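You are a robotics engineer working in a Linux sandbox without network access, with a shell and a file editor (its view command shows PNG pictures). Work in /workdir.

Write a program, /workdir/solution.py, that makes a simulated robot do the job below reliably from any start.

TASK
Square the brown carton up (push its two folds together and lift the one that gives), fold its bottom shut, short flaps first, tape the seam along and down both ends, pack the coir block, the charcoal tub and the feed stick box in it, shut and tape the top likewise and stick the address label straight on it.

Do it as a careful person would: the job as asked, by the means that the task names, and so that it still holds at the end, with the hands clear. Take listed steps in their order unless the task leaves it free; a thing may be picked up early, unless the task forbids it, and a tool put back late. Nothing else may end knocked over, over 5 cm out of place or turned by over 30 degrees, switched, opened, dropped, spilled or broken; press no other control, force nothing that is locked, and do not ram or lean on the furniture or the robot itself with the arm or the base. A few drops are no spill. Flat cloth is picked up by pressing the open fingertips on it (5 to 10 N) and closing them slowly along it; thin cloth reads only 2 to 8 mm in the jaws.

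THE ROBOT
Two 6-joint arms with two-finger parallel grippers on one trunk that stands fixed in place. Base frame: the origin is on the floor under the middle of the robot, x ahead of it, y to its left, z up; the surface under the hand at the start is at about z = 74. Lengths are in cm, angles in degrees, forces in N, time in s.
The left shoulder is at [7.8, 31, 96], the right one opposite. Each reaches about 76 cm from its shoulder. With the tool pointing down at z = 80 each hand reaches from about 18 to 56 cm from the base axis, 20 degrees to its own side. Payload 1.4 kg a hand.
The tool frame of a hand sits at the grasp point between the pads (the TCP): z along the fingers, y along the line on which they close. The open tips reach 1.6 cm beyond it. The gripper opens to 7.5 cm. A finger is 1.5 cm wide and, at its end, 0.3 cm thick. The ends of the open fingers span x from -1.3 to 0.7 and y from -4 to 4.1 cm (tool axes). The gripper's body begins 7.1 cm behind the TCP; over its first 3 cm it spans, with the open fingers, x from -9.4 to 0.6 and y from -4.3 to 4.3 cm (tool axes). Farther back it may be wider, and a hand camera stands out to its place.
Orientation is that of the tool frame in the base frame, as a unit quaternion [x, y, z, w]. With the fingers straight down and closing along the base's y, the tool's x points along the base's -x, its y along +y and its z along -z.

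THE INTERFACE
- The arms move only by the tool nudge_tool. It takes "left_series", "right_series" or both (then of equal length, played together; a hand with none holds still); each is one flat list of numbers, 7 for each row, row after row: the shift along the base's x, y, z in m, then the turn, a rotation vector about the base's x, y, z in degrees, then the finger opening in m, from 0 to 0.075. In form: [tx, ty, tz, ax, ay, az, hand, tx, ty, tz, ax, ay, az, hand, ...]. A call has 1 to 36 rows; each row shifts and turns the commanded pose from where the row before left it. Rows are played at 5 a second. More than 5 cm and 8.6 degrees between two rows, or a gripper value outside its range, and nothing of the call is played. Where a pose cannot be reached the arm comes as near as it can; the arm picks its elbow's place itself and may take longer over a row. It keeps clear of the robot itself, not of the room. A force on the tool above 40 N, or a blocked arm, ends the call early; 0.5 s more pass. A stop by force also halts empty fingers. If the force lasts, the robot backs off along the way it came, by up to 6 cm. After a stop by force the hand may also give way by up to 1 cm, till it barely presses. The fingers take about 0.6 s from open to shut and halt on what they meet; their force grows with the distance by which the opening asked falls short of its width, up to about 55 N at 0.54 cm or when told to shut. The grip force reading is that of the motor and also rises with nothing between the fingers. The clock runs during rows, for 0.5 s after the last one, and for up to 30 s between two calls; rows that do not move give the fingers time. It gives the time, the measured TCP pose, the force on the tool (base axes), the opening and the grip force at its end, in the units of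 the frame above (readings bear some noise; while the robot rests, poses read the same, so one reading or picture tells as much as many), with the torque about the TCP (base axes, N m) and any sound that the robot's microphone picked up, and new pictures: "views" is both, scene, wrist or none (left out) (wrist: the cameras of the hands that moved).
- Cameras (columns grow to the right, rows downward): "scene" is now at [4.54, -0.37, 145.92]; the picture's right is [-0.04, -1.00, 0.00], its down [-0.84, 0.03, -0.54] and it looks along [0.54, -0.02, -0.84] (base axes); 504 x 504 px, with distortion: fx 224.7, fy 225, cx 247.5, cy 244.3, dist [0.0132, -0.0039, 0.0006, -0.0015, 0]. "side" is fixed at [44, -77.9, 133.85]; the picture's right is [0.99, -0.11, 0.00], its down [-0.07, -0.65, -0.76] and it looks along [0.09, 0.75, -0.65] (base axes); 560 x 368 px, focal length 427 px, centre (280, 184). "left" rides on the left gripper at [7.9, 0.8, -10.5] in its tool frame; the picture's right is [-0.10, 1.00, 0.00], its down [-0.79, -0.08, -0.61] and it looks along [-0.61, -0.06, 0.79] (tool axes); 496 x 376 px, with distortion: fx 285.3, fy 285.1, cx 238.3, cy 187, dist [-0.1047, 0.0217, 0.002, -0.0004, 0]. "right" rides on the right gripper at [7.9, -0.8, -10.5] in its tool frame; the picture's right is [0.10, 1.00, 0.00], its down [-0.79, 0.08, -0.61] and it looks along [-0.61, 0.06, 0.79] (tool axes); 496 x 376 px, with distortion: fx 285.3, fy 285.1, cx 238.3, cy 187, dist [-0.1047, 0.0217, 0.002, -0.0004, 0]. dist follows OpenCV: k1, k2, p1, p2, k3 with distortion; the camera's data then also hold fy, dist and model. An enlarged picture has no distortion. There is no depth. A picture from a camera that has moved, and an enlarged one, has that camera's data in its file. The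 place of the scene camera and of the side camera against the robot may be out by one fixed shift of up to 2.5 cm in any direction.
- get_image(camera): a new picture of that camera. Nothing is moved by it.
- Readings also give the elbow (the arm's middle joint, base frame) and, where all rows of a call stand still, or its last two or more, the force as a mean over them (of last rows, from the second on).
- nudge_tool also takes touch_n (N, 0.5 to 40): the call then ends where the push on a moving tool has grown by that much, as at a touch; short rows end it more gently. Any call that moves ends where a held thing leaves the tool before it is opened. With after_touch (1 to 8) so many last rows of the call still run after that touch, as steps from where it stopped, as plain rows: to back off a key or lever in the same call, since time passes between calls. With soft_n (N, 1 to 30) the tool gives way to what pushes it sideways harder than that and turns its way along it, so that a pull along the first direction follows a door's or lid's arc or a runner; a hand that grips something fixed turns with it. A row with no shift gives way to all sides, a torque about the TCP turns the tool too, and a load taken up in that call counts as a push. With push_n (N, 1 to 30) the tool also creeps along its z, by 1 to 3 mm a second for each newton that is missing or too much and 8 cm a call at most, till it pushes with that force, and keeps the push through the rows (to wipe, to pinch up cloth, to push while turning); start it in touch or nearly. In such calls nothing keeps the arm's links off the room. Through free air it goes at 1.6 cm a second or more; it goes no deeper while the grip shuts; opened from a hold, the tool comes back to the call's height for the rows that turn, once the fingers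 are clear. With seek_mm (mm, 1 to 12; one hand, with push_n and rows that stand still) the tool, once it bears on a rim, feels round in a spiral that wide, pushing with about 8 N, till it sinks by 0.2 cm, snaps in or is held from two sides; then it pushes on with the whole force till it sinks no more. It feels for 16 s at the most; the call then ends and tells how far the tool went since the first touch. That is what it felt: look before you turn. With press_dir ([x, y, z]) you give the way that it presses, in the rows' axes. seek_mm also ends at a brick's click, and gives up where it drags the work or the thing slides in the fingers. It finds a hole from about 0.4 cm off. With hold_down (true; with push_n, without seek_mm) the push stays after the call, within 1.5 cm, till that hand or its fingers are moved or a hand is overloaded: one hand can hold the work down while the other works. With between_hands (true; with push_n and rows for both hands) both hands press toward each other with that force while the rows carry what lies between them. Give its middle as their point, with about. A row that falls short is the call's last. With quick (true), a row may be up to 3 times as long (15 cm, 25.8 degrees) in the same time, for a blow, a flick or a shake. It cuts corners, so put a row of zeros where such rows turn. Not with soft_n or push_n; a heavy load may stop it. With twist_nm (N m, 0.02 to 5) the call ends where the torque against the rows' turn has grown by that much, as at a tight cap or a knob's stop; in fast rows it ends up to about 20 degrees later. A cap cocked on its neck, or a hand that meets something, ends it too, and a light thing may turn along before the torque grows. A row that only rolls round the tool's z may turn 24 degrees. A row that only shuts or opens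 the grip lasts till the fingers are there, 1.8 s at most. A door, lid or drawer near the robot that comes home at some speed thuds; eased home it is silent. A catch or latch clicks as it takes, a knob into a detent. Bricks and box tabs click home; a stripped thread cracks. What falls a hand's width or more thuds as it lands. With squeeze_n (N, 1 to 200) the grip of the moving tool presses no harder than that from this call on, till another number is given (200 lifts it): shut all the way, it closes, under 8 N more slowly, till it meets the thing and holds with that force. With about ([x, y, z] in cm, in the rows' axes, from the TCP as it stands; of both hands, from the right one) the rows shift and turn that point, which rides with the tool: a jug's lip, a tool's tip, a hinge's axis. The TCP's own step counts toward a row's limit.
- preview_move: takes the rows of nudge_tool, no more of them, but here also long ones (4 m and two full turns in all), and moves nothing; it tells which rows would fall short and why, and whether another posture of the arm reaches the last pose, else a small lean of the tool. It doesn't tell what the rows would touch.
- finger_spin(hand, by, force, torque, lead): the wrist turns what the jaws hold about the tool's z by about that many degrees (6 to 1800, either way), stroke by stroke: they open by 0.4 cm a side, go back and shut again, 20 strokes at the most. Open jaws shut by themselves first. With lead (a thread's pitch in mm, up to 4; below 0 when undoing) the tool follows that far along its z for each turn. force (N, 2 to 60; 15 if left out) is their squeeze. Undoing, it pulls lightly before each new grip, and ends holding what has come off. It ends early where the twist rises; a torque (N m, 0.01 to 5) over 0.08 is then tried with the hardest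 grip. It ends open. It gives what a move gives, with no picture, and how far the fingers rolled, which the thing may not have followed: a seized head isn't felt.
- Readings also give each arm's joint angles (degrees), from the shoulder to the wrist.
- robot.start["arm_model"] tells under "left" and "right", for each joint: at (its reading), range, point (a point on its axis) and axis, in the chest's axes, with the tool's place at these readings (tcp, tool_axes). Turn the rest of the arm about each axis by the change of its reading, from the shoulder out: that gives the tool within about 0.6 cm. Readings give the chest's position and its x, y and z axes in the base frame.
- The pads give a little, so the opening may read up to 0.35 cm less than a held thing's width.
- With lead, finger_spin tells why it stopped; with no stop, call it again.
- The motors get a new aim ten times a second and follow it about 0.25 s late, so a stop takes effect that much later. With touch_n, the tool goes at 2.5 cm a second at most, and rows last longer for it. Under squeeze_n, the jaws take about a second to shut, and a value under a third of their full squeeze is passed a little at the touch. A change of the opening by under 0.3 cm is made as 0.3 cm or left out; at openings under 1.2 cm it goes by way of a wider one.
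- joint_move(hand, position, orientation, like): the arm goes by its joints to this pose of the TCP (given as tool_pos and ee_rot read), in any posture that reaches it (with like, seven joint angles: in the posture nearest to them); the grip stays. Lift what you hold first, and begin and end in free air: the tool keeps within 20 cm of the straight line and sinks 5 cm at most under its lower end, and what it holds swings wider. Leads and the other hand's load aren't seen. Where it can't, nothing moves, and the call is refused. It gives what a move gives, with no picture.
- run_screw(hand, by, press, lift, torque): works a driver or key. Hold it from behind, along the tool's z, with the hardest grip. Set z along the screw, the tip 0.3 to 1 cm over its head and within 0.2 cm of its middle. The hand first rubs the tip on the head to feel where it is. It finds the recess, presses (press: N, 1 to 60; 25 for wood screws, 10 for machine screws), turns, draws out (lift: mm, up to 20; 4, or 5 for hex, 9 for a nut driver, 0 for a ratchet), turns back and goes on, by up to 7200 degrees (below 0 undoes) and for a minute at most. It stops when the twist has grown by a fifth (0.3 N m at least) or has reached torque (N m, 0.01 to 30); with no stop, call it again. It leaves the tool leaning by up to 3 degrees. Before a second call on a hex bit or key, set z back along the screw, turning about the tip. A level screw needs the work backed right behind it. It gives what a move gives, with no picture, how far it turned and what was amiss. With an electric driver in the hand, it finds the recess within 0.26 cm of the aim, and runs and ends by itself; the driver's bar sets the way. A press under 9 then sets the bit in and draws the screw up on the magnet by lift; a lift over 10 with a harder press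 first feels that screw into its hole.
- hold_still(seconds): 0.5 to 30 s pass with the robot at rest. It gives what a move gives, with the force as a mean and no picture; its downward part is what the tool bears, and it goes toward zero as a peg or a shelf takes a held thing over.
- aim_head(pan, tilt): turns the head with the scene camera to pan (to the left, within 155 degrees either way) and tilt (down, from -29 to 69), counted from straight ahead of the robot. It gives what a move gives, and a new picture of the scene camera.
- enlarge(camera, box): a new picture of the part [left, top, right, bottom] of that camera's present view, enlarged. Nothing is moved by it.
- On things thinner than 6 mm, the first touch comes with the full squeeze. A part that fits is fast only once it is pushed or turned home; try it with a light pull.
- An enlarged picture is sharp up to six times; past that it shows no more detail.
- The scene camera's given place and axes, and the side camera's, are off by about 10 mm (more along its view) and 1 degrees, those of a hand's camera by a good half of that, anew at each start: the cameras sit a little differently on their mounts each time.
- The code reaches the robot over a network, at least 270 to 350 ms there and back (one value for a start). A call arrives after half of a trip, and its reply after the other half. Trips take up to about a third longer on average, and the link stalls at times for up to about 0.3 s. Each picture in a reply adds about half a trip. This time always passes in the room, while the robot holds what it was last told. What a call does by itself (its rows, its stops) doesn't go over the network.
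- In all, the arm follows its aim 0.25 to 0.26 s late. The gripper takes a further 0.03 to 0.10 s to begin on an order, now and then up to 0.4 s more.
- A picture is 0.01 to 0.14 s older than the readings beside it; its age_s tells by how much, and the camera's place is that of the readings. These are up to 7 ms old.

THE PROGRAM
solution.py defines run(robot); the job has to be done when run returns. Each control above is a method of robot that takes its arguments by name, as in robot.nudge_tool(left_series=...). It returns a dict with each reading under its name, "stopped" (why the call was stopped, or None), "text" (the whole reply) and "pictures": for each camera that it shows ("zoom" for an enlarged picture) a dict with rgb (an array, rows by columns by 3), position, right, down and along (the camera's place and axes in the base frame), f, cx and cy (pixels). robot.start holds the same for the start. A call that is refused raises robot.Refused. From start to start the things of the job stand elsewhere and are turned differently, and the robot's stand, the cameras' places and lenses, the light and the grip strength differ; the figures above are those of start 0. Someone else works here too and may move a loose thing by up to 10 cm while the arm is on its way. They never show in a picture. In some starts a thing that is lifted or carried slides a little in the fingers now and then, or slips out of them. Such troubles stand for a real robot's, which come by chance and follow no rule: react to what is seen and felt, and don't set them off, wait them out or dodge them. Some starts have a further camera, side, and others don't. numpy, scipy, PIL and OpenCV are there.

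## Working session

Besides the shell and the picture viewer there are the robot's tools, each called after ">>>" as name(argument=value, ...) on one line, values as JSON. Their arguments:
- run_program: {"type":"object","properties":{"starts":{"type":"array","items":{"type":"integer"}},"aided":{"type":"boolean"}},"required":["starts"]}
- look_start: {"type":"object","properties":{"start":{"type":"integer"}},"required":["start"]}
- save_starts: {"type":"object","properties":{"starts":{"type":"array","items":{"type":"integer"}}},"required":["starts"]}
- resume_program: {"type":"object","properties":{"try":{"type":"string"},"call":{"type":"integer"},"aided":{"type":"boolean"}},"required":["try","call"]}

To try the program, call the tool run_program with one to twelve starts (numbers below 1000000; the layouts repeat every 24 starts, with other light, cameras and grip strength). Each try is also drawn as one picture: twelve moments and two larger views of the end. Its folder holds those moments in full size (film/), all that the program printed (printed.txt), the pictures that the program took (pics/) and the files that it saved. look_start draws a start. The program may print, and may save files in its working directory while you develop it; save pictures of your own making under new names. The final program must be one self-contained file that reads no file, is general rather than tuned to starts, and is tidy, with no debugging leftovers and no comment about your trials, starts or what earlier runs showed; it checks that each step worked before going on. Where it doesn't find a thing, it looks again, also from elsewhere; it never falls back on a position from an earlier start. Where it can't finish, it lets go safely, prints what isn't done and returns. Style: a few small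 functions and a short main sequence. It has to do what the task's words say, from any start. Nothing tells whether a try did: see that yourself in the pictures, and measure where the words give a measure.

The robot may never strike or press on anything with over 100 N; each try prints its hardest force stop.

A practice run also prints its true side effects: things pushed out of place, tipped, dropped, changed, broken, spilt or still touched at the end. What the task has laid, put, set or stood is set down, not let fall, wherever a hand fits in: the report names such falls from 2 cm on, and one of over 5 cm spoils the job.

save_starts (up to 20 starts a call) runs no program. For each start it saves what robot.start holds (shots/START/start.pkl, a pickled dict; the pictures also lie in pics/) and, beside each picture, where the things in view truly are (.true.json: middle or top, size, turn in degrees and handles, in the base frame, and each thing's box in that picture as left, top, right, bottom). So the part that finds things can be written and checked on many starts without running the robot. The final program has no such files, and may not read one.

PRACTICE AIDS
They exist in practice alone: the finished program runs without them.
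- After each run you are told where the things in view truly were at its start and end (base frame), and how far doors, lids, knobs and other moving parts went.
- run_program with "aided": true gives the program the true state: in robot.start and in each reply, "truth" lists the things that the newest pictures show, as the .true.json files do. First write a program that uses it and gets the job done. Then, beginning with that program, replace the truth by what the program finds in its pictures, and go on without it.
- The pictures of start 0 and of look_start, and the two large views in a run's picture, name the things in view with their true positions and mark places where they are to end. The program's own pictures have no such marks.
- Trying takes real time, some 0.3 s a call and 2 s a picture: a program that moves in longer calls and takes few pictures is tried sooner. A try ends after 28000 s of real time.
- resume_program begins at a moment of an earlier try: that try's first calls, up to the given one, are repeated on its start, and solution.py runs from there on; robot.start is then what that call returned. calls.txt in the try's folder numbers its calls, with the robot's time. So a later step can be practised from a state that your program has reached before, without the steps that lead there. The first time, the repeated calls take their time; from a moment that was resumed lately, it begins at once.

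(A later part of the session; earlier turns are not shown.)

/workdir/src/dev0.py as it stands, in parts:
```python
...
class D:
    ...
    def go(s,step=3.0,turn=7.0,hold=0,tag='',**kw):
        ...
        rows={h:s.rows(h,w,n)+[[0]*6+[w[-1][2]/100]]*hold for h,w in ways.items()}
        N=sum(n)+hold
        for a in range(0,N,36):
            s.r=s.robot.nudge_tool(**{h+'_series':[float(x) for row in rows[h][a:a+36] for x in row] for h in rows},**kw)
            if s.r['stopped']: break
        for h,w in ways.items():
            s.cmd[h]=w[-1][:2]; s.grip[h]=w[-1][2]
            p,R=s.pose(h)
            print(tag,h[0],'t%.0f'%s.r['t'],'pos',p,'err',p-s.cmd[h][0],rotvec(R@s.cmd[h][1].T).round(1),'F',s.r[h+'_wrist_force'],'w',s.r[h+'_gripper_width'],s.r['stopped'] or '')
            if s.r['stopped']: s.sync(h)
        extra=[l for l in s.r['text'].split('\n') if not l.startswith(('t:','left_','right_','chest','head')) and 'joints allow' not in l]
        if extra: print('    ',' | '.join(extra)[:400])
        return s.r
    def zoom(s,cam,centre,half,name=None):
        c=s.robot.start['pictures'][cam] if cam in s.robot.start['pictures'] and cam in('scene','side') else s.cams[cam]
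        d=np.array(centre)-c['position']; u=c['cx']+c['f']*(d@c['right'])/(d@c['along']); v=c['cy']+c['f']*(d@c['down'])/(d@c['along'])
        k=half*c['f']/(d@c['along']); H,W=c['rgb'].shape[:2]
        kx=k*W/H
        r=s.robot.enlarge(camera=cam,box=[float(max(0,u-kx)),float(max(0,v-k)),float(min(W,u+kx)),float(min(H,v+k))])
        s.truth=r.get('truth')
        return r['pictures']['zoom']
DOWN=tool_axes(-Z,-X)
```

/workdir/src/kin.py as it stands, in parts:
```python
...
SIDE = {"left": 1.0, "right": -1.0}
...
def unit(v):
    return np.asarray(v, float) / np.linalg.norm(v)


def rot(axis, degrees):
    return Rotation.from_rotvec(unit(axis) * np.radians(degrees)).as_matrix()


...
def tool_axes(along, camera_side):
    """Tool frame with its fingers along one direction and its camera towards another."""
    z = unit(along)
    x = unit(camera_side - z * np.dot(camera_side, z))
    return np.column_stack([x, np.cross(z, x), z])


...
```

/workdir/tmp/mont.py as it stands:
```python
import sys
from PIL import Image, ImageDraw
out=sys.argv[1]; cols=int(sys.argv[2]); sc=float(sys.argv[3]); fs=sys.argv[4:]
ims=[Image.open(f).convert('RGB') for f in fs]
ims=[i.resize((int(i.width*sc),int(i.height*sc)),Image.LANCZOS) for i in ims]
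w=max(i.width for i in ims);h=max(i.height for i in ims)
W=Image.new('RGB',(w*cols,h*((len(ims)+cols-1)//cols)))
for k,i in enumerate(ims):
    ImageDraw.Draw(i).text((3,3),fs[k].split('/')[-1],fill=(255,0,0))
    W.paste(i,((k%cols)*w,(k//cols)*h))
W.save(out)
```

View /workdir/tmp/a.png

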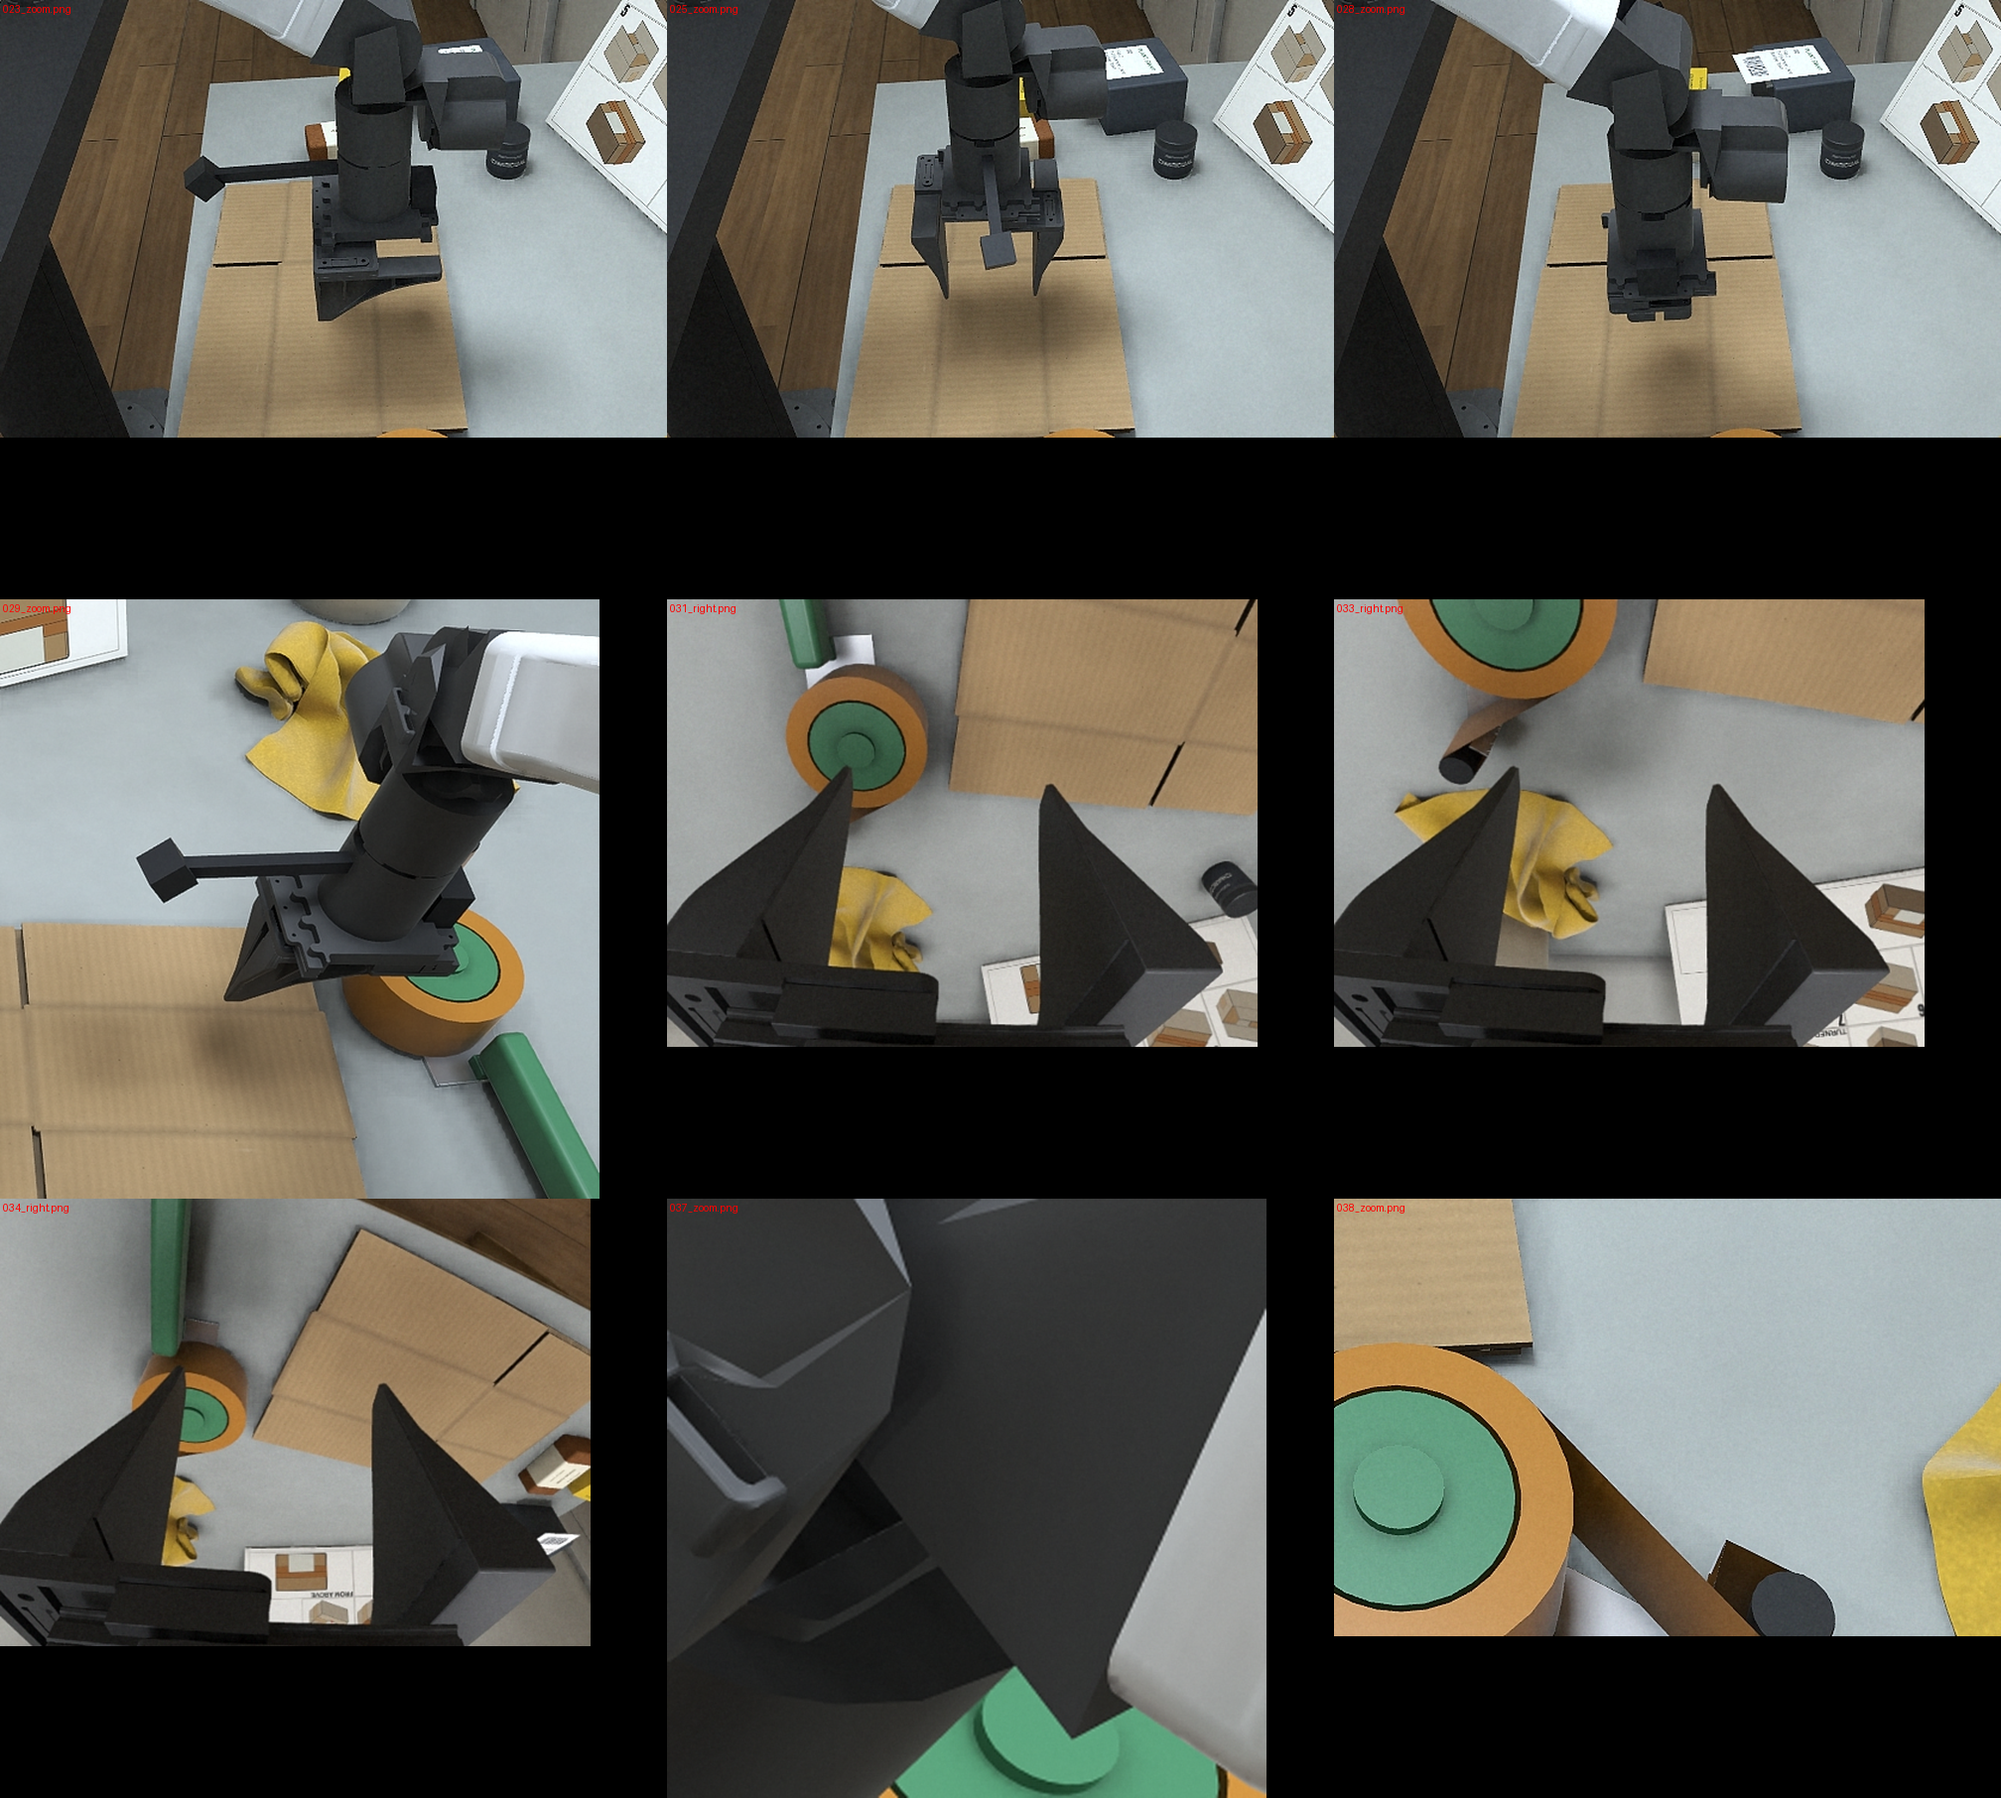

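```bash
cd /workdir; cat >> src/dev0.py <<'E'
def truth(d, cam='scene', show=True, names=None):
    r=d.robot.get_image(camera=cam); T={t['name']:t for t in r.get('truth') or []}
    d.T=T
    if show: tshow(T,names)
    return T
def tshow(T,names=None):
    s=[]
    for n,t in T.items():
        if 'now' in t: s.append('%s=%.0f'%(''.join(w[0] for w in n.split()[2:]).upper() if 'back' not in n else 'K'+''.join(w[0] for w in n.split()[3:]).upper(),t['now']))
        elif 'inside' in n or (names and any(k in n for k in names)): s.append('%s %s yaw%s tilt%s'%(n.split()[-1],t.get('centre',t.get('top')),t.get('yaw'),t.get('tilt')))
    print('   T:',' '.join(sorted(s)))
def touch(d,h,dirn,dist,n=5,step=0.3):
    p=d.cmd[h][0]
    return d.go(**{h:(p+unit(dirn)*dist,None)},step=step,touch_n=n,tag='touch')
E
cat > tmp/e.py <<'E'
def run(robot):
    d=D(robot)
    RL=rot(X,-20)@DOWN; RR=tool_axes(-Z,Y)
    tipL=lambda p: np.array(p)-1.6*RL[:,2]
    d.go(left=[([40,5,90],RL,0),(tipL([43,-1.8,77]),RL,0)],right=[([43,-42.5,90],RR,6),([43,-42.5,78.6],RR,6)])
    touch(d,'left',-Z,5); touch(d,'right',-Z,5)
    d.go(left=(d.cmd['left'][0]+Z*0.15,),right=(d.cmd['right'][0]+Z*0.15,))
    d.zoom('scene',[43,-22,78],24)
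    d.go(left=(d.cmd['left'][0]-Y*1.2,),step=0.5)
    touch(d,'right',Y,3,8)
    truth(d)
    p=d.cmd['right'][0].copy()
    d.go(right=(p+[0,0.4,1.5],),step=0.3)
    truth(d)
    d.go(right=(p+[0,0.8,3],),step=0.3)
    truth(d)
    d.zoom('scene',[43,-22,78],24)
    for a in [30,50,70,90]:
        d.go(right=([43,p[1]+0.4+15*(1-np.cos(np.radians(a))),max(p[2]+3,75.6+15*np.sin(np.radians(a))-4)],),step=0.6)
        truth(d)
    d.zoom('scene',[43,-22,78],24)
    d.go(right=(d.cmd['right'][0]-Y*8,),step=1)
    truth(d)
    d.zoom('scene',[43,-22,78],24)
E
cat src/kin.py src/dev0.py tmp/e.py > solution.py
```

```text
(no output)
```

>>> run_program(starts=[1], aided=true)

```text
start 1: the program ran to its end; ended at 36 s after 25 calls; force stops 0; side effects: none; picture: runs/005_start1/film.png
truly, at the start (base frame, cm): brown carton middle [43.0, -14.5, 74.2], turned -90.0 degrees; coir block middle [34.0, 3.0, 75.8], turned -2.0 degrees; brown carton inside top [38.5, -14.5, 81.8], turned -90.0 degrees; charcoal tub middle [35.0, 15.2, 76.8], turned -20.0 degrees; feed stick box middle [45.6, 13.3, 75.5], turned 180.0 degrees; address label middle [54.5, 7.0, 81.5], turned -90.0 degrees; brown carton back bottom flap middle [34.1, -29.5, 75.1], turned to 0.0 degrees (shut 90.0, open 0.0); brown carton back wall middle [43.0, -29.5, 75.1], turned to 178.0 degrees (shut 90.0, open 0.0); brown carton right bottom flap middle [34.5, -33.0, 74.4], turned to -0.0 degrees (shut 90.0, open 0.0); brown carton front bottom flap middle [34.1, -14.5, 74.2], turned to 0.0 degrees (shut 90.0, open 0.0); brown carton right wall middle [43.0, -33.0, 74.4], turned to 2.0 degrees (shut 90.0, open 0.0); brown carton left bottom flap middle [34.5, -11.0, 74.8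], turned to 0.0 degrees (shut 90.0, open 0.0); brown carton left wall middle [43.0, -11.0, 74.8], turned to 2.0 degrees (shut 90.0, open 0.0); brown carton back top flap middle [51.9, -29.5, 75.1], turned to 0.0 degrees (shut 90.0, open 0.0); brown carton right top flap middle [51.5, -33.0, 74.4], turned to -0.0 degrees (shut 90.0, open 0.0); brown carton front top flap middle [51.9, -14.5, 74.2], turned to 0.0 degrees (shut 90.0, open 0.0)
truly, at the end (base frame, cm): brown carton middle [43.0, -14.5, 74.2], turned -90.0 degrees; coir block middle [34.0, 3.0, 75.8], turned -2.0 degrees; brown carton inside top [38.5, -14.5, 81.8], turned -90.0 degrees; charcoal tub middle [35.0, 15.2, 76.8], turned -20.0 degrees; feed stick box middle [45.6, 13.3, 75.5], turned 180.0 degrees; address label middle [54.5, 7.0, 81.5], turned -90.0 degrees; brown carton left wall middle [43.0, -11.0, 74.8], turned to 2.0 degrees (shut 90.0, open 0.0); brown carton left bottom flap middle [34.5, -11.0, 74.8], turned to 0.0 degrees (shut 90.0, open 0.0); brown carton back wall middle [43.0, -29.5, 75.1], turned to 178.0 degrees (shut 90.0, open 0.0); brown carton left top flap middle [51.5, -11.0, 74.8], turned to 0.0 degrees (shut 90.0, open 0.0); brown carton right wall middle [43.0, -33.0, 74.4], turned to 2.0 degrees (shut 90.0, open 0.0); brown carton front bottom flap middle [34.1, -14.5, 74.2], turned to 0.0 degrees (shut 90.0, open 0.0); brown carton back bottom flap middle [34.1, -29.5, 75.1], turned to 0.0 degrees (shut 90.0, open 0.0); brown carton front top flap middle [51.9, -14.5, 74.2], turned to 0.0 degrees (shut 90.0, open 0.0); brown carton back top flap middle [51.9, -29.5, 75.1], turned to 0.0 degrees (shut 90.0, open 0.0); brown carton right bottom flap middle [34.5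, -33.0, 74.4], turned to -0.0 degrees (shut 90.0, open 0.0)
truly, parts that move: brown carton back bottom flap turns from 90 (shut) to 0 (open) degrees: 0 at the start, 0 to 0 on the way, 0 at the end; brown carton back wall turns from 90 (shut) to 0 (open) degrees: 178 at the start, 178 to 178 on the way, 178 at the end; brown carton right bottom flap turns from 90 (shut) to 0 (open) degrees: -0 at the start, -0 to -0 on the way, -0 at the end; brown carton front bottom flap turns from 90 (shut) to 0 (open) degrees: 0 at the start, 0 to 0 on the way, 0 at the end; brown carton right wall turns from 90 (shut) to 0 (open) degrees: 2 at the start, 2 to 2 on the way, 2 at the end; brown carton left bottom flap turns from 90 (shut) to 0 (open) degrees: 0 at the start, 0 to 0 on the way, 0 at the end; brown carton left wall turns from 90 (shut) to 0 (open) degrees: 2 at the start, 2 to 2 on the way, 2 at the end; brown carton back top flap turns from 90 (shut) to 0 (open) degrees: 0 at the start, 0 to 0 on the way, 0 at the end
pose now lies on the row's line, as far along as the tool got
touch r t9 pos [ 42.93 -41.95  78.67] err [-0.07  0.55  5.07] [ 1.3 -0.3  0.3] F [0.7, -0.5, -0.5] w 6.01 stopped in row 4 (right hand): the force on the tool changed by as much as was asked; the commanded pose now lies on the row's line, as far along as the tool got
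     stopped in row 4 (right hand): the force on the tool changed by as much as was asked; the commanded pose now lies on the row's line, as far along as the tool got
 l t10 pos [43.08 -1.24 75.76] err [ 0.12 -0.07  0.  ] [-0.  -0.1  0.1] F [-2.1, 1.6, 1.0] w 0.0 
 r t10 pos [ 42.97 -41.94  78.72] err [ 0.04  0.01 -0.1 ] [-0.1  0.1  0. ] F [-2.8, 1.2, 0.6] w 6.01 
 l t12 pos [43.02 -2.41 75.86] err [ 0.06 -0.04  0.1 ] [-0.2  0.1 -0.1] F [-3.2, 0.8, 0.9] w 0.0 
touch r t15 pos [ 42.9  -39.06  78.79] err [-0.03 -0.11 -0.03] [-0.1  0.1  0. ] F [2.0, -0.8, -0.7] w 6.01 
   T: KBF=0 KTF=0 KW=178 LBF=0 LTF=0 LW=2 RBF=-0 RTF=-0 RW=2 inside [38.5, -14.5, 81.8] yaw-90.0 tiltNone
 r t18 pos [ 42.88 -38.72  80.22] err [-0.05 -0.17 -0.1 ] [-0.1  0.1  0. ] F [0.4, 0.0, -2.8] w 6.01 
   T: FBF=0 KBF=0 KW=178 LBF=0 LTF=0 LW=2 RBF=-0 RTF=-0 RW=2 inside [38.5, -14.5, 81.8] yaw-90.0 tiltNone
 r t20 pos [ 42.98 -38.31  81.64] err [ 0.05 -0.16 -0.18] [-0.1  0.1  0.1] F [1.7, -0.7, -1.3] w 6.01 
   T: FBF=0 KBF=0 KW=178 LBF=0 LTF=0 LW=2 RBF=-0 RTF=-0 RW=2 inside [38.5, -14.5, 81.8] yaw-90.0 tiltNone
 r t23 pos [ 42.96 -36.62  81.7 ] err [-0.04 -0.08 -0.12] [-0.1  0.1  0.1] F [2.7, -1.6, -1.2] w 6.01 
   T: FBF=0 KBF=0 KTF=0 KW=178 LBF=0 LTF=0 LW=2 RBF=-0 RTF=-0 RW=2 inside [38.5, -14.5, 81.8] yaw-90.0 tiltNone
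 r t25 pos [ 43.01 -33.22  82.97] err [ 0.01 -0.03 -0.12] [-0.1 -0.1 -0. ] F [2.6, -0.9, -0.9] w 6.01 
   T: FBF=0 KBF=0 KTF=0 KW=178 LBF=0 LTF=0 LW=2 RBF=-0 RTF=-0 RW=2 inside [38.5, -14.5, 81.8] yaw-90.0 tiltNone
 r t28 pos [ 43.02 -28.8   85.53] err [ 0.02 -0.12 -0.17] [-0.1  0.1  0. ] F [-0.4, -0.3, -1.3] w 6.01 
   T: FBF=0 KBF=0 KTF=0 KW=178 LBF=0 LTF=0 LW=2 RBF=-0 RTF=-0 RW=2 inside [38.5, -14.5, 81.8] yaw-90.0 tiltNone
 r t31 pos [ 42.99 -23.68  86.44] err [-0.01 -0.13 -0.16] [-0.1  0.1  0.1] F [2.0, -1.3, -0.2] w 6.01 
   T: FBF=0 FTF=0 KBF=0 KTF=0 KW=178 LBF=0 LTF=0 LW=2 RBF=-0 RW=2 inside [38.5, -14.5, 81.8] yaw-90.0 tiltNone
 r t35 pos [ 42.94 -31.66  86.73] err [-0.06 -0.11  0.13] [-0.3 -0.2 -0.2] F [-1.3, 1.7, -0.6] w 6.01 
   T: FBF=0 FTF=0 KBF=0 KTF=0 KW=178 LBF=0 LTF=0 LW=2 RBF=-0 RW=2 inside [38.5, -14.5, 81.8] yaw-90.0 tiltNone
```

```bash
cd /workdir; cat > tmp/e.py <<'E'
def run(robot):
    d=D(robot)
    RL=rot(X,-20)@DOWN; RR=tool_axes(-Z,Y)
    tipL=lambda p: np.array(p)-1.6*RL[:,2]
    d.go(left=[([40,5,90],RL,0),(tipL([43,-1.8,77]),RL,0)],right=[([43,-42.5,90],RR,6),([43,-42.5,77.1],RR,6)])
    for i in range(12):
        d.go(right=(d.cmd['right'][0]-Z*0.25,),left=(d.cmd['left'][0]-Z*(0.25 if i else 1.75),),hold=2)
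    d.go(right=(d.cmd['right'][0]+Z*4,),left=(d.cmd['left'][0]+Z*4,))
    d.go(right=(d.cmd['right'][0]-Z*1,),left=(d.cmd['left'][0]-Z*1,))
    for n in (8,12):
      for h in SIDE:
        touch(d,h,-Z,4,n)
        d.go(**{h:(d.cmd[h][0]+Z*2,)})
    d.go(right=(None,),hold=10,push_n=3)
    d.go(right=(None,),hold=10,push_n=3)
E
cat src/kin.py src/dev0.py tmp/e.py > solution.py
```

```text
(no output)
```

>>> run_program(starts=[1])

```text
start 1: the program ran to its end; ended at 46 s after 25 calls; force stops 1, the hardest at 42 N; side effects: swap carton back is still touched; picture: runs/006_start1/film.png
truly, at the start (base frame, cm): brown carton middle [43.0, -14.5, 74.2], turned -90.0 degrees; coir block middle [34.0, 3.0, 75.8], turned -2.0 degrees; brown carton inside top [38.5, -14.5, 81.8], turned -90.0 degrees; charcoal tub middle [35.0, 15.2, 76.8], turned -20.0 degrees; feed stick box middle [45.6, 13.3, 75.5], turned 180.0 degrees; address label middle [54.5, 7.0, 81.5], turned -90.0 degrees; brown carton back bottom flap middle [34.1, -29.5, 75.1], turned to 0.0 degrees (shut 90.0, open 0.0); brown carton back wall middle [43.0, -29.5, 75.1], turned to 178.0 degrees (shut 90.0, open 0.0); brown carton right bottom flap middle [34.5, -33.0, 74.4], turned to -0.0 degrees (shut 90.0, open 0.0); brown carton front bottom flap middle [34.1, -14.5, 74.2], turned to 0.0 degrees (shut 90.0, open 0.0); brown carton right wall middle [43.0, -33.0, 74.4], turned to 2.0 degrees (shut 90.0, open 0.0); brown carton left bottom flap middle [34.5, -11.0, 74.8], turned to 0.0 degrees (shut 90.0, open 0.0); brown carton left wall middle [43.0, -11.0, 74.8], turned to 2.0 degrees (shut 90.0, open 0.0); brown carton back top flap middle [51.9, -29.5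, 75.1], turned to 0.0 degrees (shut 90.0, open 0.0); brown carton right top flap middle [51.5, -33.0, 74.4], turned to -0.0 degrees (shut 90.0, open 0.0); brown carton front top flap middle [51.9, -14.5, 74.2], turned to 0.0 degrees (shut 90.0, open 0.0)
truly, at the end (base frame, cm): brown carton middle [43.0, -14.4, 74.6], turned -90.0 degrees; coir block middle [34.0, 3.0, 75.8], turned -2.0 degrees; brown carton inside top [38.6, -14.7, 82.2], turned -90.0 degrees; charcoal tub middle [35.0, 15.2, 76.8], turned -20.0 degrees; feed stick box middle [45.6, 13.3, 75.5], turned 180.0 degrees; address label middle [54.5, 7.0, 81.5], turned -90.0 degrees; brown carton right wall middle [43.0, -32.9, 74.2], turned to 2.0 degrees (shut 90.0, open 0.0); brown carton left wall middle [43.0, -10.9, 75.3], turned to 2.0 degrees (shut 90.0, open 0.0); brown carton back wall middle [43.0, -29.4, 74.9], turned to 178.0 degrees (shut 90.0, open 0.0); brown carton right bottom flap middle [34.5, -32.9, 74.2], turned to 0.0 degrees (shut 90.0, open 0.0); brown carton right top flap middle [51.5, -32.9, 74.2], turned to 0.0 degrees (shut 90.0, open 0.0); brown carton left bottom flap middle [34.5, -10.9, 75.3], turned to 0.0 degrees (shut 90.0, open 0.0); green tape gun middle [45.0, -50.7, 76.9], turned -8.0 degrees; brown carton left top flap middle [51.5, -11.0, 75.3], turned to 0.0 degrees (shut 90.0, open 0.0); brown carton back bottom flap middle [34.1, -29.4, 74.9], turned to 0.0 degrees (shut 90.0, open 0.0); brown carton back top flap middle [51.9, -29.5, 74.9], turned to 0.0 degrees (shut 90.0, open 0.0)
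truly, parts that move: brown carton back bottom flap turns from 90 (shut) to 0 (open) degrees: 0 at the start, 0 to 0 on the way, 0 at the end; brown carton back wall turns from 90 (shut) to 0 (open) degrees: 178 at the start, 178 to 178 on the way, 178 at the end; brown carton right bottom flap turns from 90 (shut) to 0 (open) degrees: -0 at the start, -0 to -0 on the way, 0 at the end; brown carton front bottom flap turns from 90 (shut) to 0 (open) degrees: 0 at the start, 0 to 0 on the way, 0 at the end; brown carton right wall turns from 90 (shut) to 0 (open) degrees: 2 at the start, 2 to 2 on the way, 2 at the end; brown carton left bottom flap turns from 90 (shut) to 0 (open) degrees: 0 at the start, 0 to 0 on the way, 0 at the end; brown carton left wall turns from 90 (shut) to 0 (open) degrees: 2 at the start, 2 to 2 on the way, 2 at the end; brown carton back top flap turns from 90 (shut) to 0 (open) degrees: 0 at the start, 0 to 0 on the way, 0 at the end
as far along as the tool got
     stops so far: 1, the hardest at 42 N | stopped in row 10 (left hand): the force on the tool changed by as much as was asked; the commanded pose now lies on the row's line, as far along as the tool got
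 l t28 pos [42.94 -1.04 77.23] err [-0.2   0.18 -0.28] [0.2 0.5 0. ] F [0.4, -0.4, -1.9] w 0.0 
     stops so far: 1, the hardest at 42 N
touch r t31 pos [ 42.97 -40.16  76.9 ] err [ 0.07 -0.12  0.93] [-0.5 -0.3  0.1] F [0.6, 0.9, 0.1] w 6.01 stopped in row 12 (right hand): the force on the tool changed by as much as was asked; the commanded pose now lies on the row's line, as far along as the tool got
     stops so far: 1, the hardest at 42 N | stopped in row 12 (right hand): the force on the tool changed by as much as was asked; the commanded pose now lies on the row's line, as far along as the tool got
 r t32 pos [ 42.87 -40.19  78.74] err [-0.1  -0.03 -0.16] [-0.2  0.2  0. ] F [-1.6, 1.0, -1.0] w 6.01 
     stops so far: 1, the hardest at 42 N
touch l t35 pos [42.99 -1.04 75.52] err [-0.15  0.18  2.01] [0.2 0.4 0.2] F [1.2, -0.9, 2.0] w 0.0 stopped in row 9 (left hand): the force on the tool changed by as much as was asked; the commanded pose now lies on the row's line, as far along as the tool got
     stops so far: 1, the hardest at 42 N | stopped in row 9 (left hand): the force on the tool changed by as much as was asked; the commanded pose now lies on the row's line, as far along as the tool got
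 l t36 pos [42.94 -1.04 77.24] err [-0.05  0.   -0.28] [0. 0. 0.] F [2.5, -0.6, -1.9] w 0.0 
     stops so far: 1, the hardest at 42 N
touch r t39 pos [ 43.01 -39.67  76.47] err [0.04 0.49 1.57] [ 1.4 -0.3  0.7] F [-0.2, 0.0, 2.7] w 6.01 stopped in row 12 (right hand): the force on the tool changed by as much as was asked; the commanded pose now lies on the row's line, as far along as the tool got
     stops so far: 1, the hardest at 42 N | stopped in row 12 (right hand): the force on the tool changed by as much as was asked; the commanded pose now lies on the row's line, as far along as the tool got
 r t40 pos [ 42.85 -39.55  78.15] err [-0.16  0.12 -0.32] [-0.2  0.1 -0.1] F [3.6, -2.5, -2.4] w 6.01 
     stops so far: 1, the hardest at 42 N
 r t43 pos [ 42.83 -39.41  76.91] err [-0.18  0.26 -1.56] [-0.2  0.1 -0.1] F [-1.9, 0.6, 1.7] w 6.01 
     stops so far: 1, the hardest at 42 N
 r t46 pos [ 42.83 -39.3   76.4 ] err [-0.18  0.37 -2.07] [-0.2  0.1 -0.1] F [-0.2, -1.1, 6.6] w 6.01 
     stops so far: 1, the hardest at 42 N
```

```bash
cd /workdir; cut -c1-130 $(ls -d runs/* | tail -1)/printed.txt | grep -v '^     ' | head -28 | sort -s -k1,1
```

```text
 l t4 pos [43.02 -1.17 78.79] err [0.02 0.08 0.29] [-0.   0.3 -0.2] F [-5.2, 3.3, 0.7] w 0.0 
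 l t6 pos [43.11 -1.08 77.12] err [0.11 0.17 0.37] [-0.1  0.1 -0.1] F [-1.3, 1.0, 0.9] w 0.0 
 l t7 pos [43.15 -1.14 76.69] err [0.15 0.11 0.19] [-0.   0.2 -0.2] F [-2.2, 0.5, 0.7] w 0.0 
 l t9 pos [43.09 -1.17 76.55] err [0.09 0.08 0.3 ] [-0.1  0.1 -0.2] F [-0.8, 0.8, 0.2] w 0.0 
 l t10 pos [43.06 -1.22 76.21] err [0.06 0.03 0.21] [-0.1 -0.  -0.2] F [0.0, 0.3, 1.0] w 0.0 
 l t12 pos [43.04 -1.26 76.04] err [ 0.04 -0.01  0.29] [-0.2  0.1 -0.2] F [0.7, 0.7, 1.5] w 0.0 
 l t13 pos [43.03 -1.26 75.66] err [ 0.03 -0.01  0.16] [-0.2  0.1 -0.2] F [0.5, 0.6, 0.6] w 0.0 
 l t14 pos [43.08 -1.22 75.51] err [0.08 0.03 0.26] [-0.2 -0.2 -0.2] F [-0.8, 0.2, 5.3] w 0.0 
 l t16 pos [43.07 -1.23 75.43] err [0.07 0.02 0.43] [-0.1 -0.2 -0.2] F [-2.1, 2.5, 9.1] w 0.0 
 l t17 pos [43.04 -1.14 75.53] err [0.04 0.11 0.78] [ 0.3 -0.1 -0.1] F [-0.1, -0.7, 2.1] w 0.0 stopped in row 3 (right hand): the 
 l t19 pos [43.05 -1.16 75.45] err [ 0.01 -0.02  0.17] [-0.1 -0.1  0. ] F [-2.0, 0.7, 6.6] w 0.0 
 l t20 pos [43.04 -1.15 75.41] err [ 0.   -0.01  0.38] [-0.1 -0.1 -0.1] F [-3.1, 2.4, 10.4] w 0.0 
 l t22 pos [43.04 -1.15 75.33] err [ 0.   -0.01  0.55] [-0.  -0.1  0. ] F [-6.9, 2.9, 14.8] w 0.0 
 l t23 pos [43.08 -1.08 78.57] err [ 0.04  0.06 -0.21] [-0.1 -0.2  0. ] F [3.4, -1.6, -1.9] w 0.0 
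 r t4 pos [ 43.24 -41.89  78.41] err [0.24 0.61 1.31] [ 1.9 -1.3  0.3] F [-6.1, 0.7, 24.6] w 5.96 
 r t6 pos [ 43.19 -41.84  78.31] err [0.19 0.66 1.46] [ 2.6 -1.3  0.5] F [-5.6, -1.0, 27.1] w 5.96 
 r t7 pos [ 43.11 -41.79  78.18] err [0.11 0.71 1.58] [ 2.8 -1.1  0.5] F [-5.7, -1.3, 28.2] w 5.96 
 r t9 pos [ 43.09 -41.74  77.96] err [0.09 0.76 1.61] [ 2.9 -0.8  0.5] F [-7.9, -1.8, 28.8] w 5.94 
 r t10 pos [ 43.24 -40.65  77.92] err [0.24 1.85 1.82] [ 5.9 -1.4  1.3] F [-4.9, 3.1, 27.7] w 5.96 
 r t12 pos [ 43.17 -40.6   77.72] err [0.17 1.9  1.87] [ 6.  -1.3  1.3] F [-5.3, 4.4, 28.0] w 5.96 
 r t13 pos [ 43.09 -40.63  77.53] err [0.09 1.87 1.93] [ 6.2 -1.2  1.5] F [-4.4, 3.5, 29.8] w 5.96 
 r t14 pos [ 43.05 -40.6   77.42] err [0.05 1.9  2.07] [ 6.3 -1.3  1.5] F [-6.5, 2.9, 31.8] w 5.96 
 r t16 pos [ 42.97 -40.5   77.31] err [-0.03  2.    2.21] [ 6.4 -1.1  1.5] F [-8.5, 2.6, 34.4] w 5.96 
 r t17 pos [ 42.9  -40.04  77.72] err [-0.1   2.46  2.87] [ 8.  -1.2  1.8] F [0.1, -0.6, 1.1] w 6.01 stopped in row 3 (right hand)
 r t19 pos [ 42.95 -40.36  77.17] err [ 0.05 -0.32 -0.3 ] [-1.1 -0.  -0.1] F [0.3, -0.1, 0.5] w 6.01 
 r t20 pos [ 42.98 -40.31  77.02] err [ 0.08 -0.27 -0.2 ] [-1.1 -0.  -0. ] F [0.3, 1.4, 3.7] w 6.01 
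 r t22 pos [ 42.97 -40.15  76.82] err [ 0.07 -0.11 -0.15] [-0.7  0.1  0.1] F [-3.3, 3.1, 4.4] w 5.98 
 r t23 pos [ 42.84 -40.34  80.4 ] err [-0.06 -0.3  -0.57] [-1.1 -0.  -0.1] F [0.8, 0.2, -1.1] w 6.01 
```

```bash
cd /workdir; python3 - <<'E'
s=open('src/dev0.py').read()
s=s.replace("s.r['stopped'] or '')","(s.r['stopped'] or '')[:75])")
s=s.replace("not l.startswith(('t:',","not l.startswith(('stop','t:',")
open('src/dev0.py','w').write(s)
E
cat > tmp/e.py <<'E'
def run(robot):
    d=D(robot)
    RL=rot(X,-20)@DOWN; RR=DOWN
    tipL=lambda p: np.array(p)-1.6*RL[:,2]
    d.go(left=[([40,5,90],RL,0),(tipL([43,-1.8,75.5]),RL,0)],right=[([43,-41.7,90],RR,0),([43,-41.7,77.1],RR,0)])
    touch(d,'left',-Z,3,8); touch(d,'right',-Z,3,8)
    d.go(left=(d.cmd['left'][0]+Z*0.2,),right=(d.cmd['right'][0]+Z*0.2,))
    d.go(left=(d.cmd['left'][0]-Y*1.2,),step=0.5)
    touch(d,'right',Y,3,10)
    d.go(right=(d.cmd['right'][0]+Y*0.5,),step=0.3)
    d.zoom('scene',[43,-22,78],24)
    p=d.cmd['right'][0].copy()
    d.go(right=(p+[0,0.4,1.5],),step=0.3)
    truth(d)
    d.go(right=(p+[0,0.8,3],),step=0.3)
    truth(d)
    d.zoom('scene',[43,-22,78],24)
E
cat src/kin.py src/dev0.py tmp/e.py > solution.py
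```

```text
(no output)
```

>>> run_program(starts=[1], aided=true)

```text
start 1: the program ran to its end; ended at 20 s after 13 calls; force stops 0; side effects: none; picture: runs/007_start1/film.png
truly, at the start (base frame, cm): brown carton middle [43.0, -14.5, 74.2], turned -90.0 degrees; coir block middle [34.0, 3.0, 75.8], turned -2.0 degrees; brown carton inside top [38.5, -14.5, 81.8], turned -90.0 degrees; charcoal tub middle [35.0, 15.2, 76.8], turned -20.0 degrees; feed stick box middle [45.6, 13.3, 75.5], turned 180.0 degrees; address label middle [54.5, 7.0, 81.5], turned -90.0 degrees; brown carton back bottom flap middle [34.1, -29.5, 75.1], turned to 0.0 degrees (shut 90.0, open 0.0); brown carton back wall middle [43.0, -29.5, 75.1], turned to 178.0 degrees (shut 90.0, open 0.0); brown carton right bottom flap middle [34.5, -33.0, 74.4], turned to -0.0 degrees (shut 90.0, open 0.0); brown carton front bottom flap middle [34.1, -14.5, 74.2], turned to 0.0 degrees (shut 90.0, open 0.0); brown carton right wall middle [43.0, -33.0, 74.4], turned to 2.0 degrees (shut 90.0, open 0.0); brown carton left bottom flap middle [34.5, -11.0, 74.8], turned to 0.0 degrees (shut 90.0, open 0.0); brown carton left wall middle [43.0, -11.0, 74.8], turned to 2.0 degrees (shut 90.0, open 0.0); brown carton back top flap middle [51.9, -29.5, 75.1], turned to 0.0 degrees (shut 90.0, open 0.0); brown carton right top flap middle [51.5, -33.0, 74.4], turned to -0.0 degrees (shut 90.0, open 0.0); brown carton front top flap middle [51.9, -14.5, 74.2], turned to 0.0 degrees (shut 90.0, open 0.0)
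truly, at the end (base frame, cm): brown carton middle [42.9, -12.2, 74.2], turned -90.0 degrees; coir block middle [34.0, 3.0, 75.8], turned -2.0 degrees; brown carton inside top [38.4, -12.2, 81.8], turned -90.0 degrees; charcoal tub middle [35.0, 15.2, 76.8], turned -20.0 degrees; feed stick box middle [45.6, 13.3, 75.5], turned 180.0 degrees; address label middle [54.5, 7.0, 81.5], turned -90.0 degrees; brown carton left wall middle [42.8, -8.7, 74.8], turned to 2.0 degrees (shut 90.0, open 0.0); brown carton right wall middle [43.0, -30.7, 74.4], turned to 2.0 degrees (shut 90.0, open 0.0); brown carton left bottom flap middle [34.4, -8.7, 74.8], turned to 0.0 degrees (shut 90.0, open 0.0); brown carton left top flap middle [51.3, -8.6, 74.8], turned to 0.0 degrees (shut 90.0, open 0.0); brown carton back wall middle [42.9, -27.2, 75.1], turned to 178.0 degrees (shut 90.0, open 0.0); brown carton right top flap middle [51.4, -30.7, 74.4], turned to -0.0 degrees (shut 90.0, open 0.0); brown carton right bottom flap middle [34.5, -30.7, 74.4], turned to -0.0 degrees (shut 90.0, open 0.0); brown carton front bottom flap middle [34.0, -12.2, 74.2], turned to 0.0 degrees (shut 90.0, open 0.0); green tape gun middle [44.7, -50.2, 76.9], turned 4.0 degrees; brown carton front top flap middle [51.7, -12.2, 74.2], turned to 0.0 degrees (shut 90.0, open 0.0)
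truly, parts that move: brown carton back bottom flap turns from 90 (shut) to 0 (open) degrees: 0 at the start, 0 to 0 on the way, 0 at the end; brown carton back wall turns from 90 (shut) to 0 (open) degrees: 178 at the start, 178 to 178 on the way, 178 at the end; brown carton right bottom flap turns from 90 (shut) to 0 (open) degrees: -0 at the start, -0 to -0 on the way, -0 at the end; brown carton front bottom flap turns from 90 (shut) to 0 (open) degrees: 0 at the start, 0 to 0 on the way, 0 at the end; brown carton right wall turns from 90 (shut) to 0 (open) degrees: 2 at the start, 2 to 2 on the way, 2 at the end; brown carton left bottom flap turns from 90 (shut) to 0 (open) degrees: 0 at the start, 0 to 0 on the way, 0 at the end; brown carton left wall turns from 90 (shut) to 0 (open) degrees: 2 at the start, 2 to 2 on the way, 2 at the end; brown carton back top flap turns from 90 (shut) to 0 (open) degrees: 0 at the start, 0 to 0 on the way, 0 at the end
 l t3 pos [42.91 -1.14 77.12] err [-0.09  0.11  0.12] [-0.   0.2  0.1] F [-4.5, 2.9, 1.0] w 0.0 
 r t3 pos [ 43.22 -41.8   77.18] err [ 0.22 -0.1   0.08] [ 0.  -0.1  0. ] F [-1.4, 1.1, 1.3] w 0.0 
touch l t5 pos [42.99 -1.15 75.58] err [-0.01  0.1   1.58] [0.1 0.  0. ] F [1.3, -0.3, 2.0] w 0.0 stopped in row 8 (left hand): the force on the tool changed by as much as w
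touch r t8 pos [ 43.11 -41.8   75.62] err [ 0.11 -0.1   1.52] [0. 0. 0.] F [2.9, -0.9, 3.2] w 0.0 stopped in row 8 (right hand): the force on the tool changed by as much as 
 l t9 pos [43.11 -1.17 75.72] err [ 0.12 -0.02 -0.06] [0.  0.  0.1] F [-1.8, 0.6, -0.1] w 0.0 
 r t9 pos [ 43.2  -41.82  75.7 ] err [ 0.09 -0.02 -0.12] [0. 0. 0.] F [-0.4, 1.1, 0.0] w 0.0 
 l t10 pos [43.11 -2.35 75.88] err [ 0.12 -0.    0.1 ] [-0.2 -0.1 -0.1] F [-3.0, 2.2, 0.5] w 0.0 
touch r t13 pos [ 43.19 -39.05  75.71] err [ 0.08 -0.25 -0.11] [-0.7  0.   0.2] F [2.3, -0.4, -0.7] w 0.0 
 r t14 pos [ 43.15 -38.63  75.74] err [ 0.04 -0.33 -0.08] [-0.6  0.   0.2] F [3.9, -1.6, -1.9] w 0.0 
 r t17 pos [ 43.23 -38.15  77.05] err [ 0.12 -0.25 -0.27] [-0.3  0.1  0.1] F [0.6, 0.7, -2.0] w 0.0 
   T: FBF=0 FTF=0 KW=178 LBF=0 LTF=0 LW=2 RBF=-0 RTF=-0 RW=2 inside [38.4, -12.2, 81.8] yaw-90.0 tiltNone
 r t19 pos [ 43.25 -37.58  78.58] err [ 0.14 -0.08 -0.24] [-0.3  0.1  0.1] F [3.8, -1.0, -2.4] w 0.0 
   T: FBF=0 FTF=0 KW=178 LBF=0 LTF=0 LW=2 RBF=-0 RTF=-0 RW=2 inside [38.4, -12.2, 81.8] yaw-90.0 tiltNone
```

```bash
cd /workdir; cat > tmp/last.sh <<'E'
#!/bin/bash
# usage: last.sh cols scale [n last pics]
R=$(ls -d /workdir/runs/* | tail -1); cd $R/pics
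python3 /workdir/tmp/mont.py /workdir/tmp/a.png $1 $2 $(ls *.png | grep -v ^000 | grep -E "${4:-zoom}" | tail -${3:-12})
echo $R; tail -1 $R/calls.txt
E
chmod +x tmp/last.sh; tmp/last.sh 2 1
```

```text
/workdir/runs/007_start1
13 20.1 s enlarge
```

View /workdir/tmp/a.png

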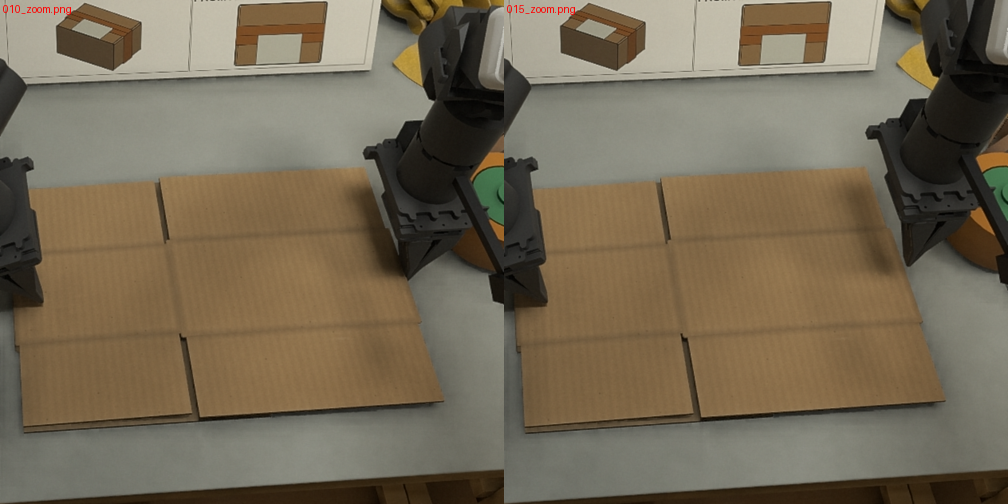

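```bash
cd /workdir; cat > tmp/e.py <<'E'
def run(robot):
    d=D(robot)
    RL=rot(X,-20)@DOWN; RR=DOWN
    tipL=lambda p: np.array(p)-1.6*RL[:,2]
    d.go(left=[([40,5,90],RL,0),(tipL([43,-2.3,75.5]),RL,0)],right=[([43,-41.7,90],RR,0),([43,-41.7,77.1],RR,0)])
    touch(d,'left',-Z,3,8); touch(d,'right',-Z,3,8)
    d.go(left=(d.cmd['left'][0]-Z*0.3,),right=(d.cmd['right'][0]+Z*0.1,))
    touch(d,'right',Y,4,10)
    d.go(right=(d.cmd['right'][0]+Y*0.5,),step=0.3)
    d.zoom('scene',[43,-22,78],24)
    p=d.cmd['right'][0].copy()
    d.go(right=(p+[0,0.4,1.5],),step=0.3)
    truth(d)
    d.go(right=(p+[0,0.8,3],),step=0.3)
    truth(d)
    d.zoom('scene',[43,-22,78],24)
E
cat src/kin.py src/dev0.py tmp/e.py > solution.py
```

```text
(no output)
```

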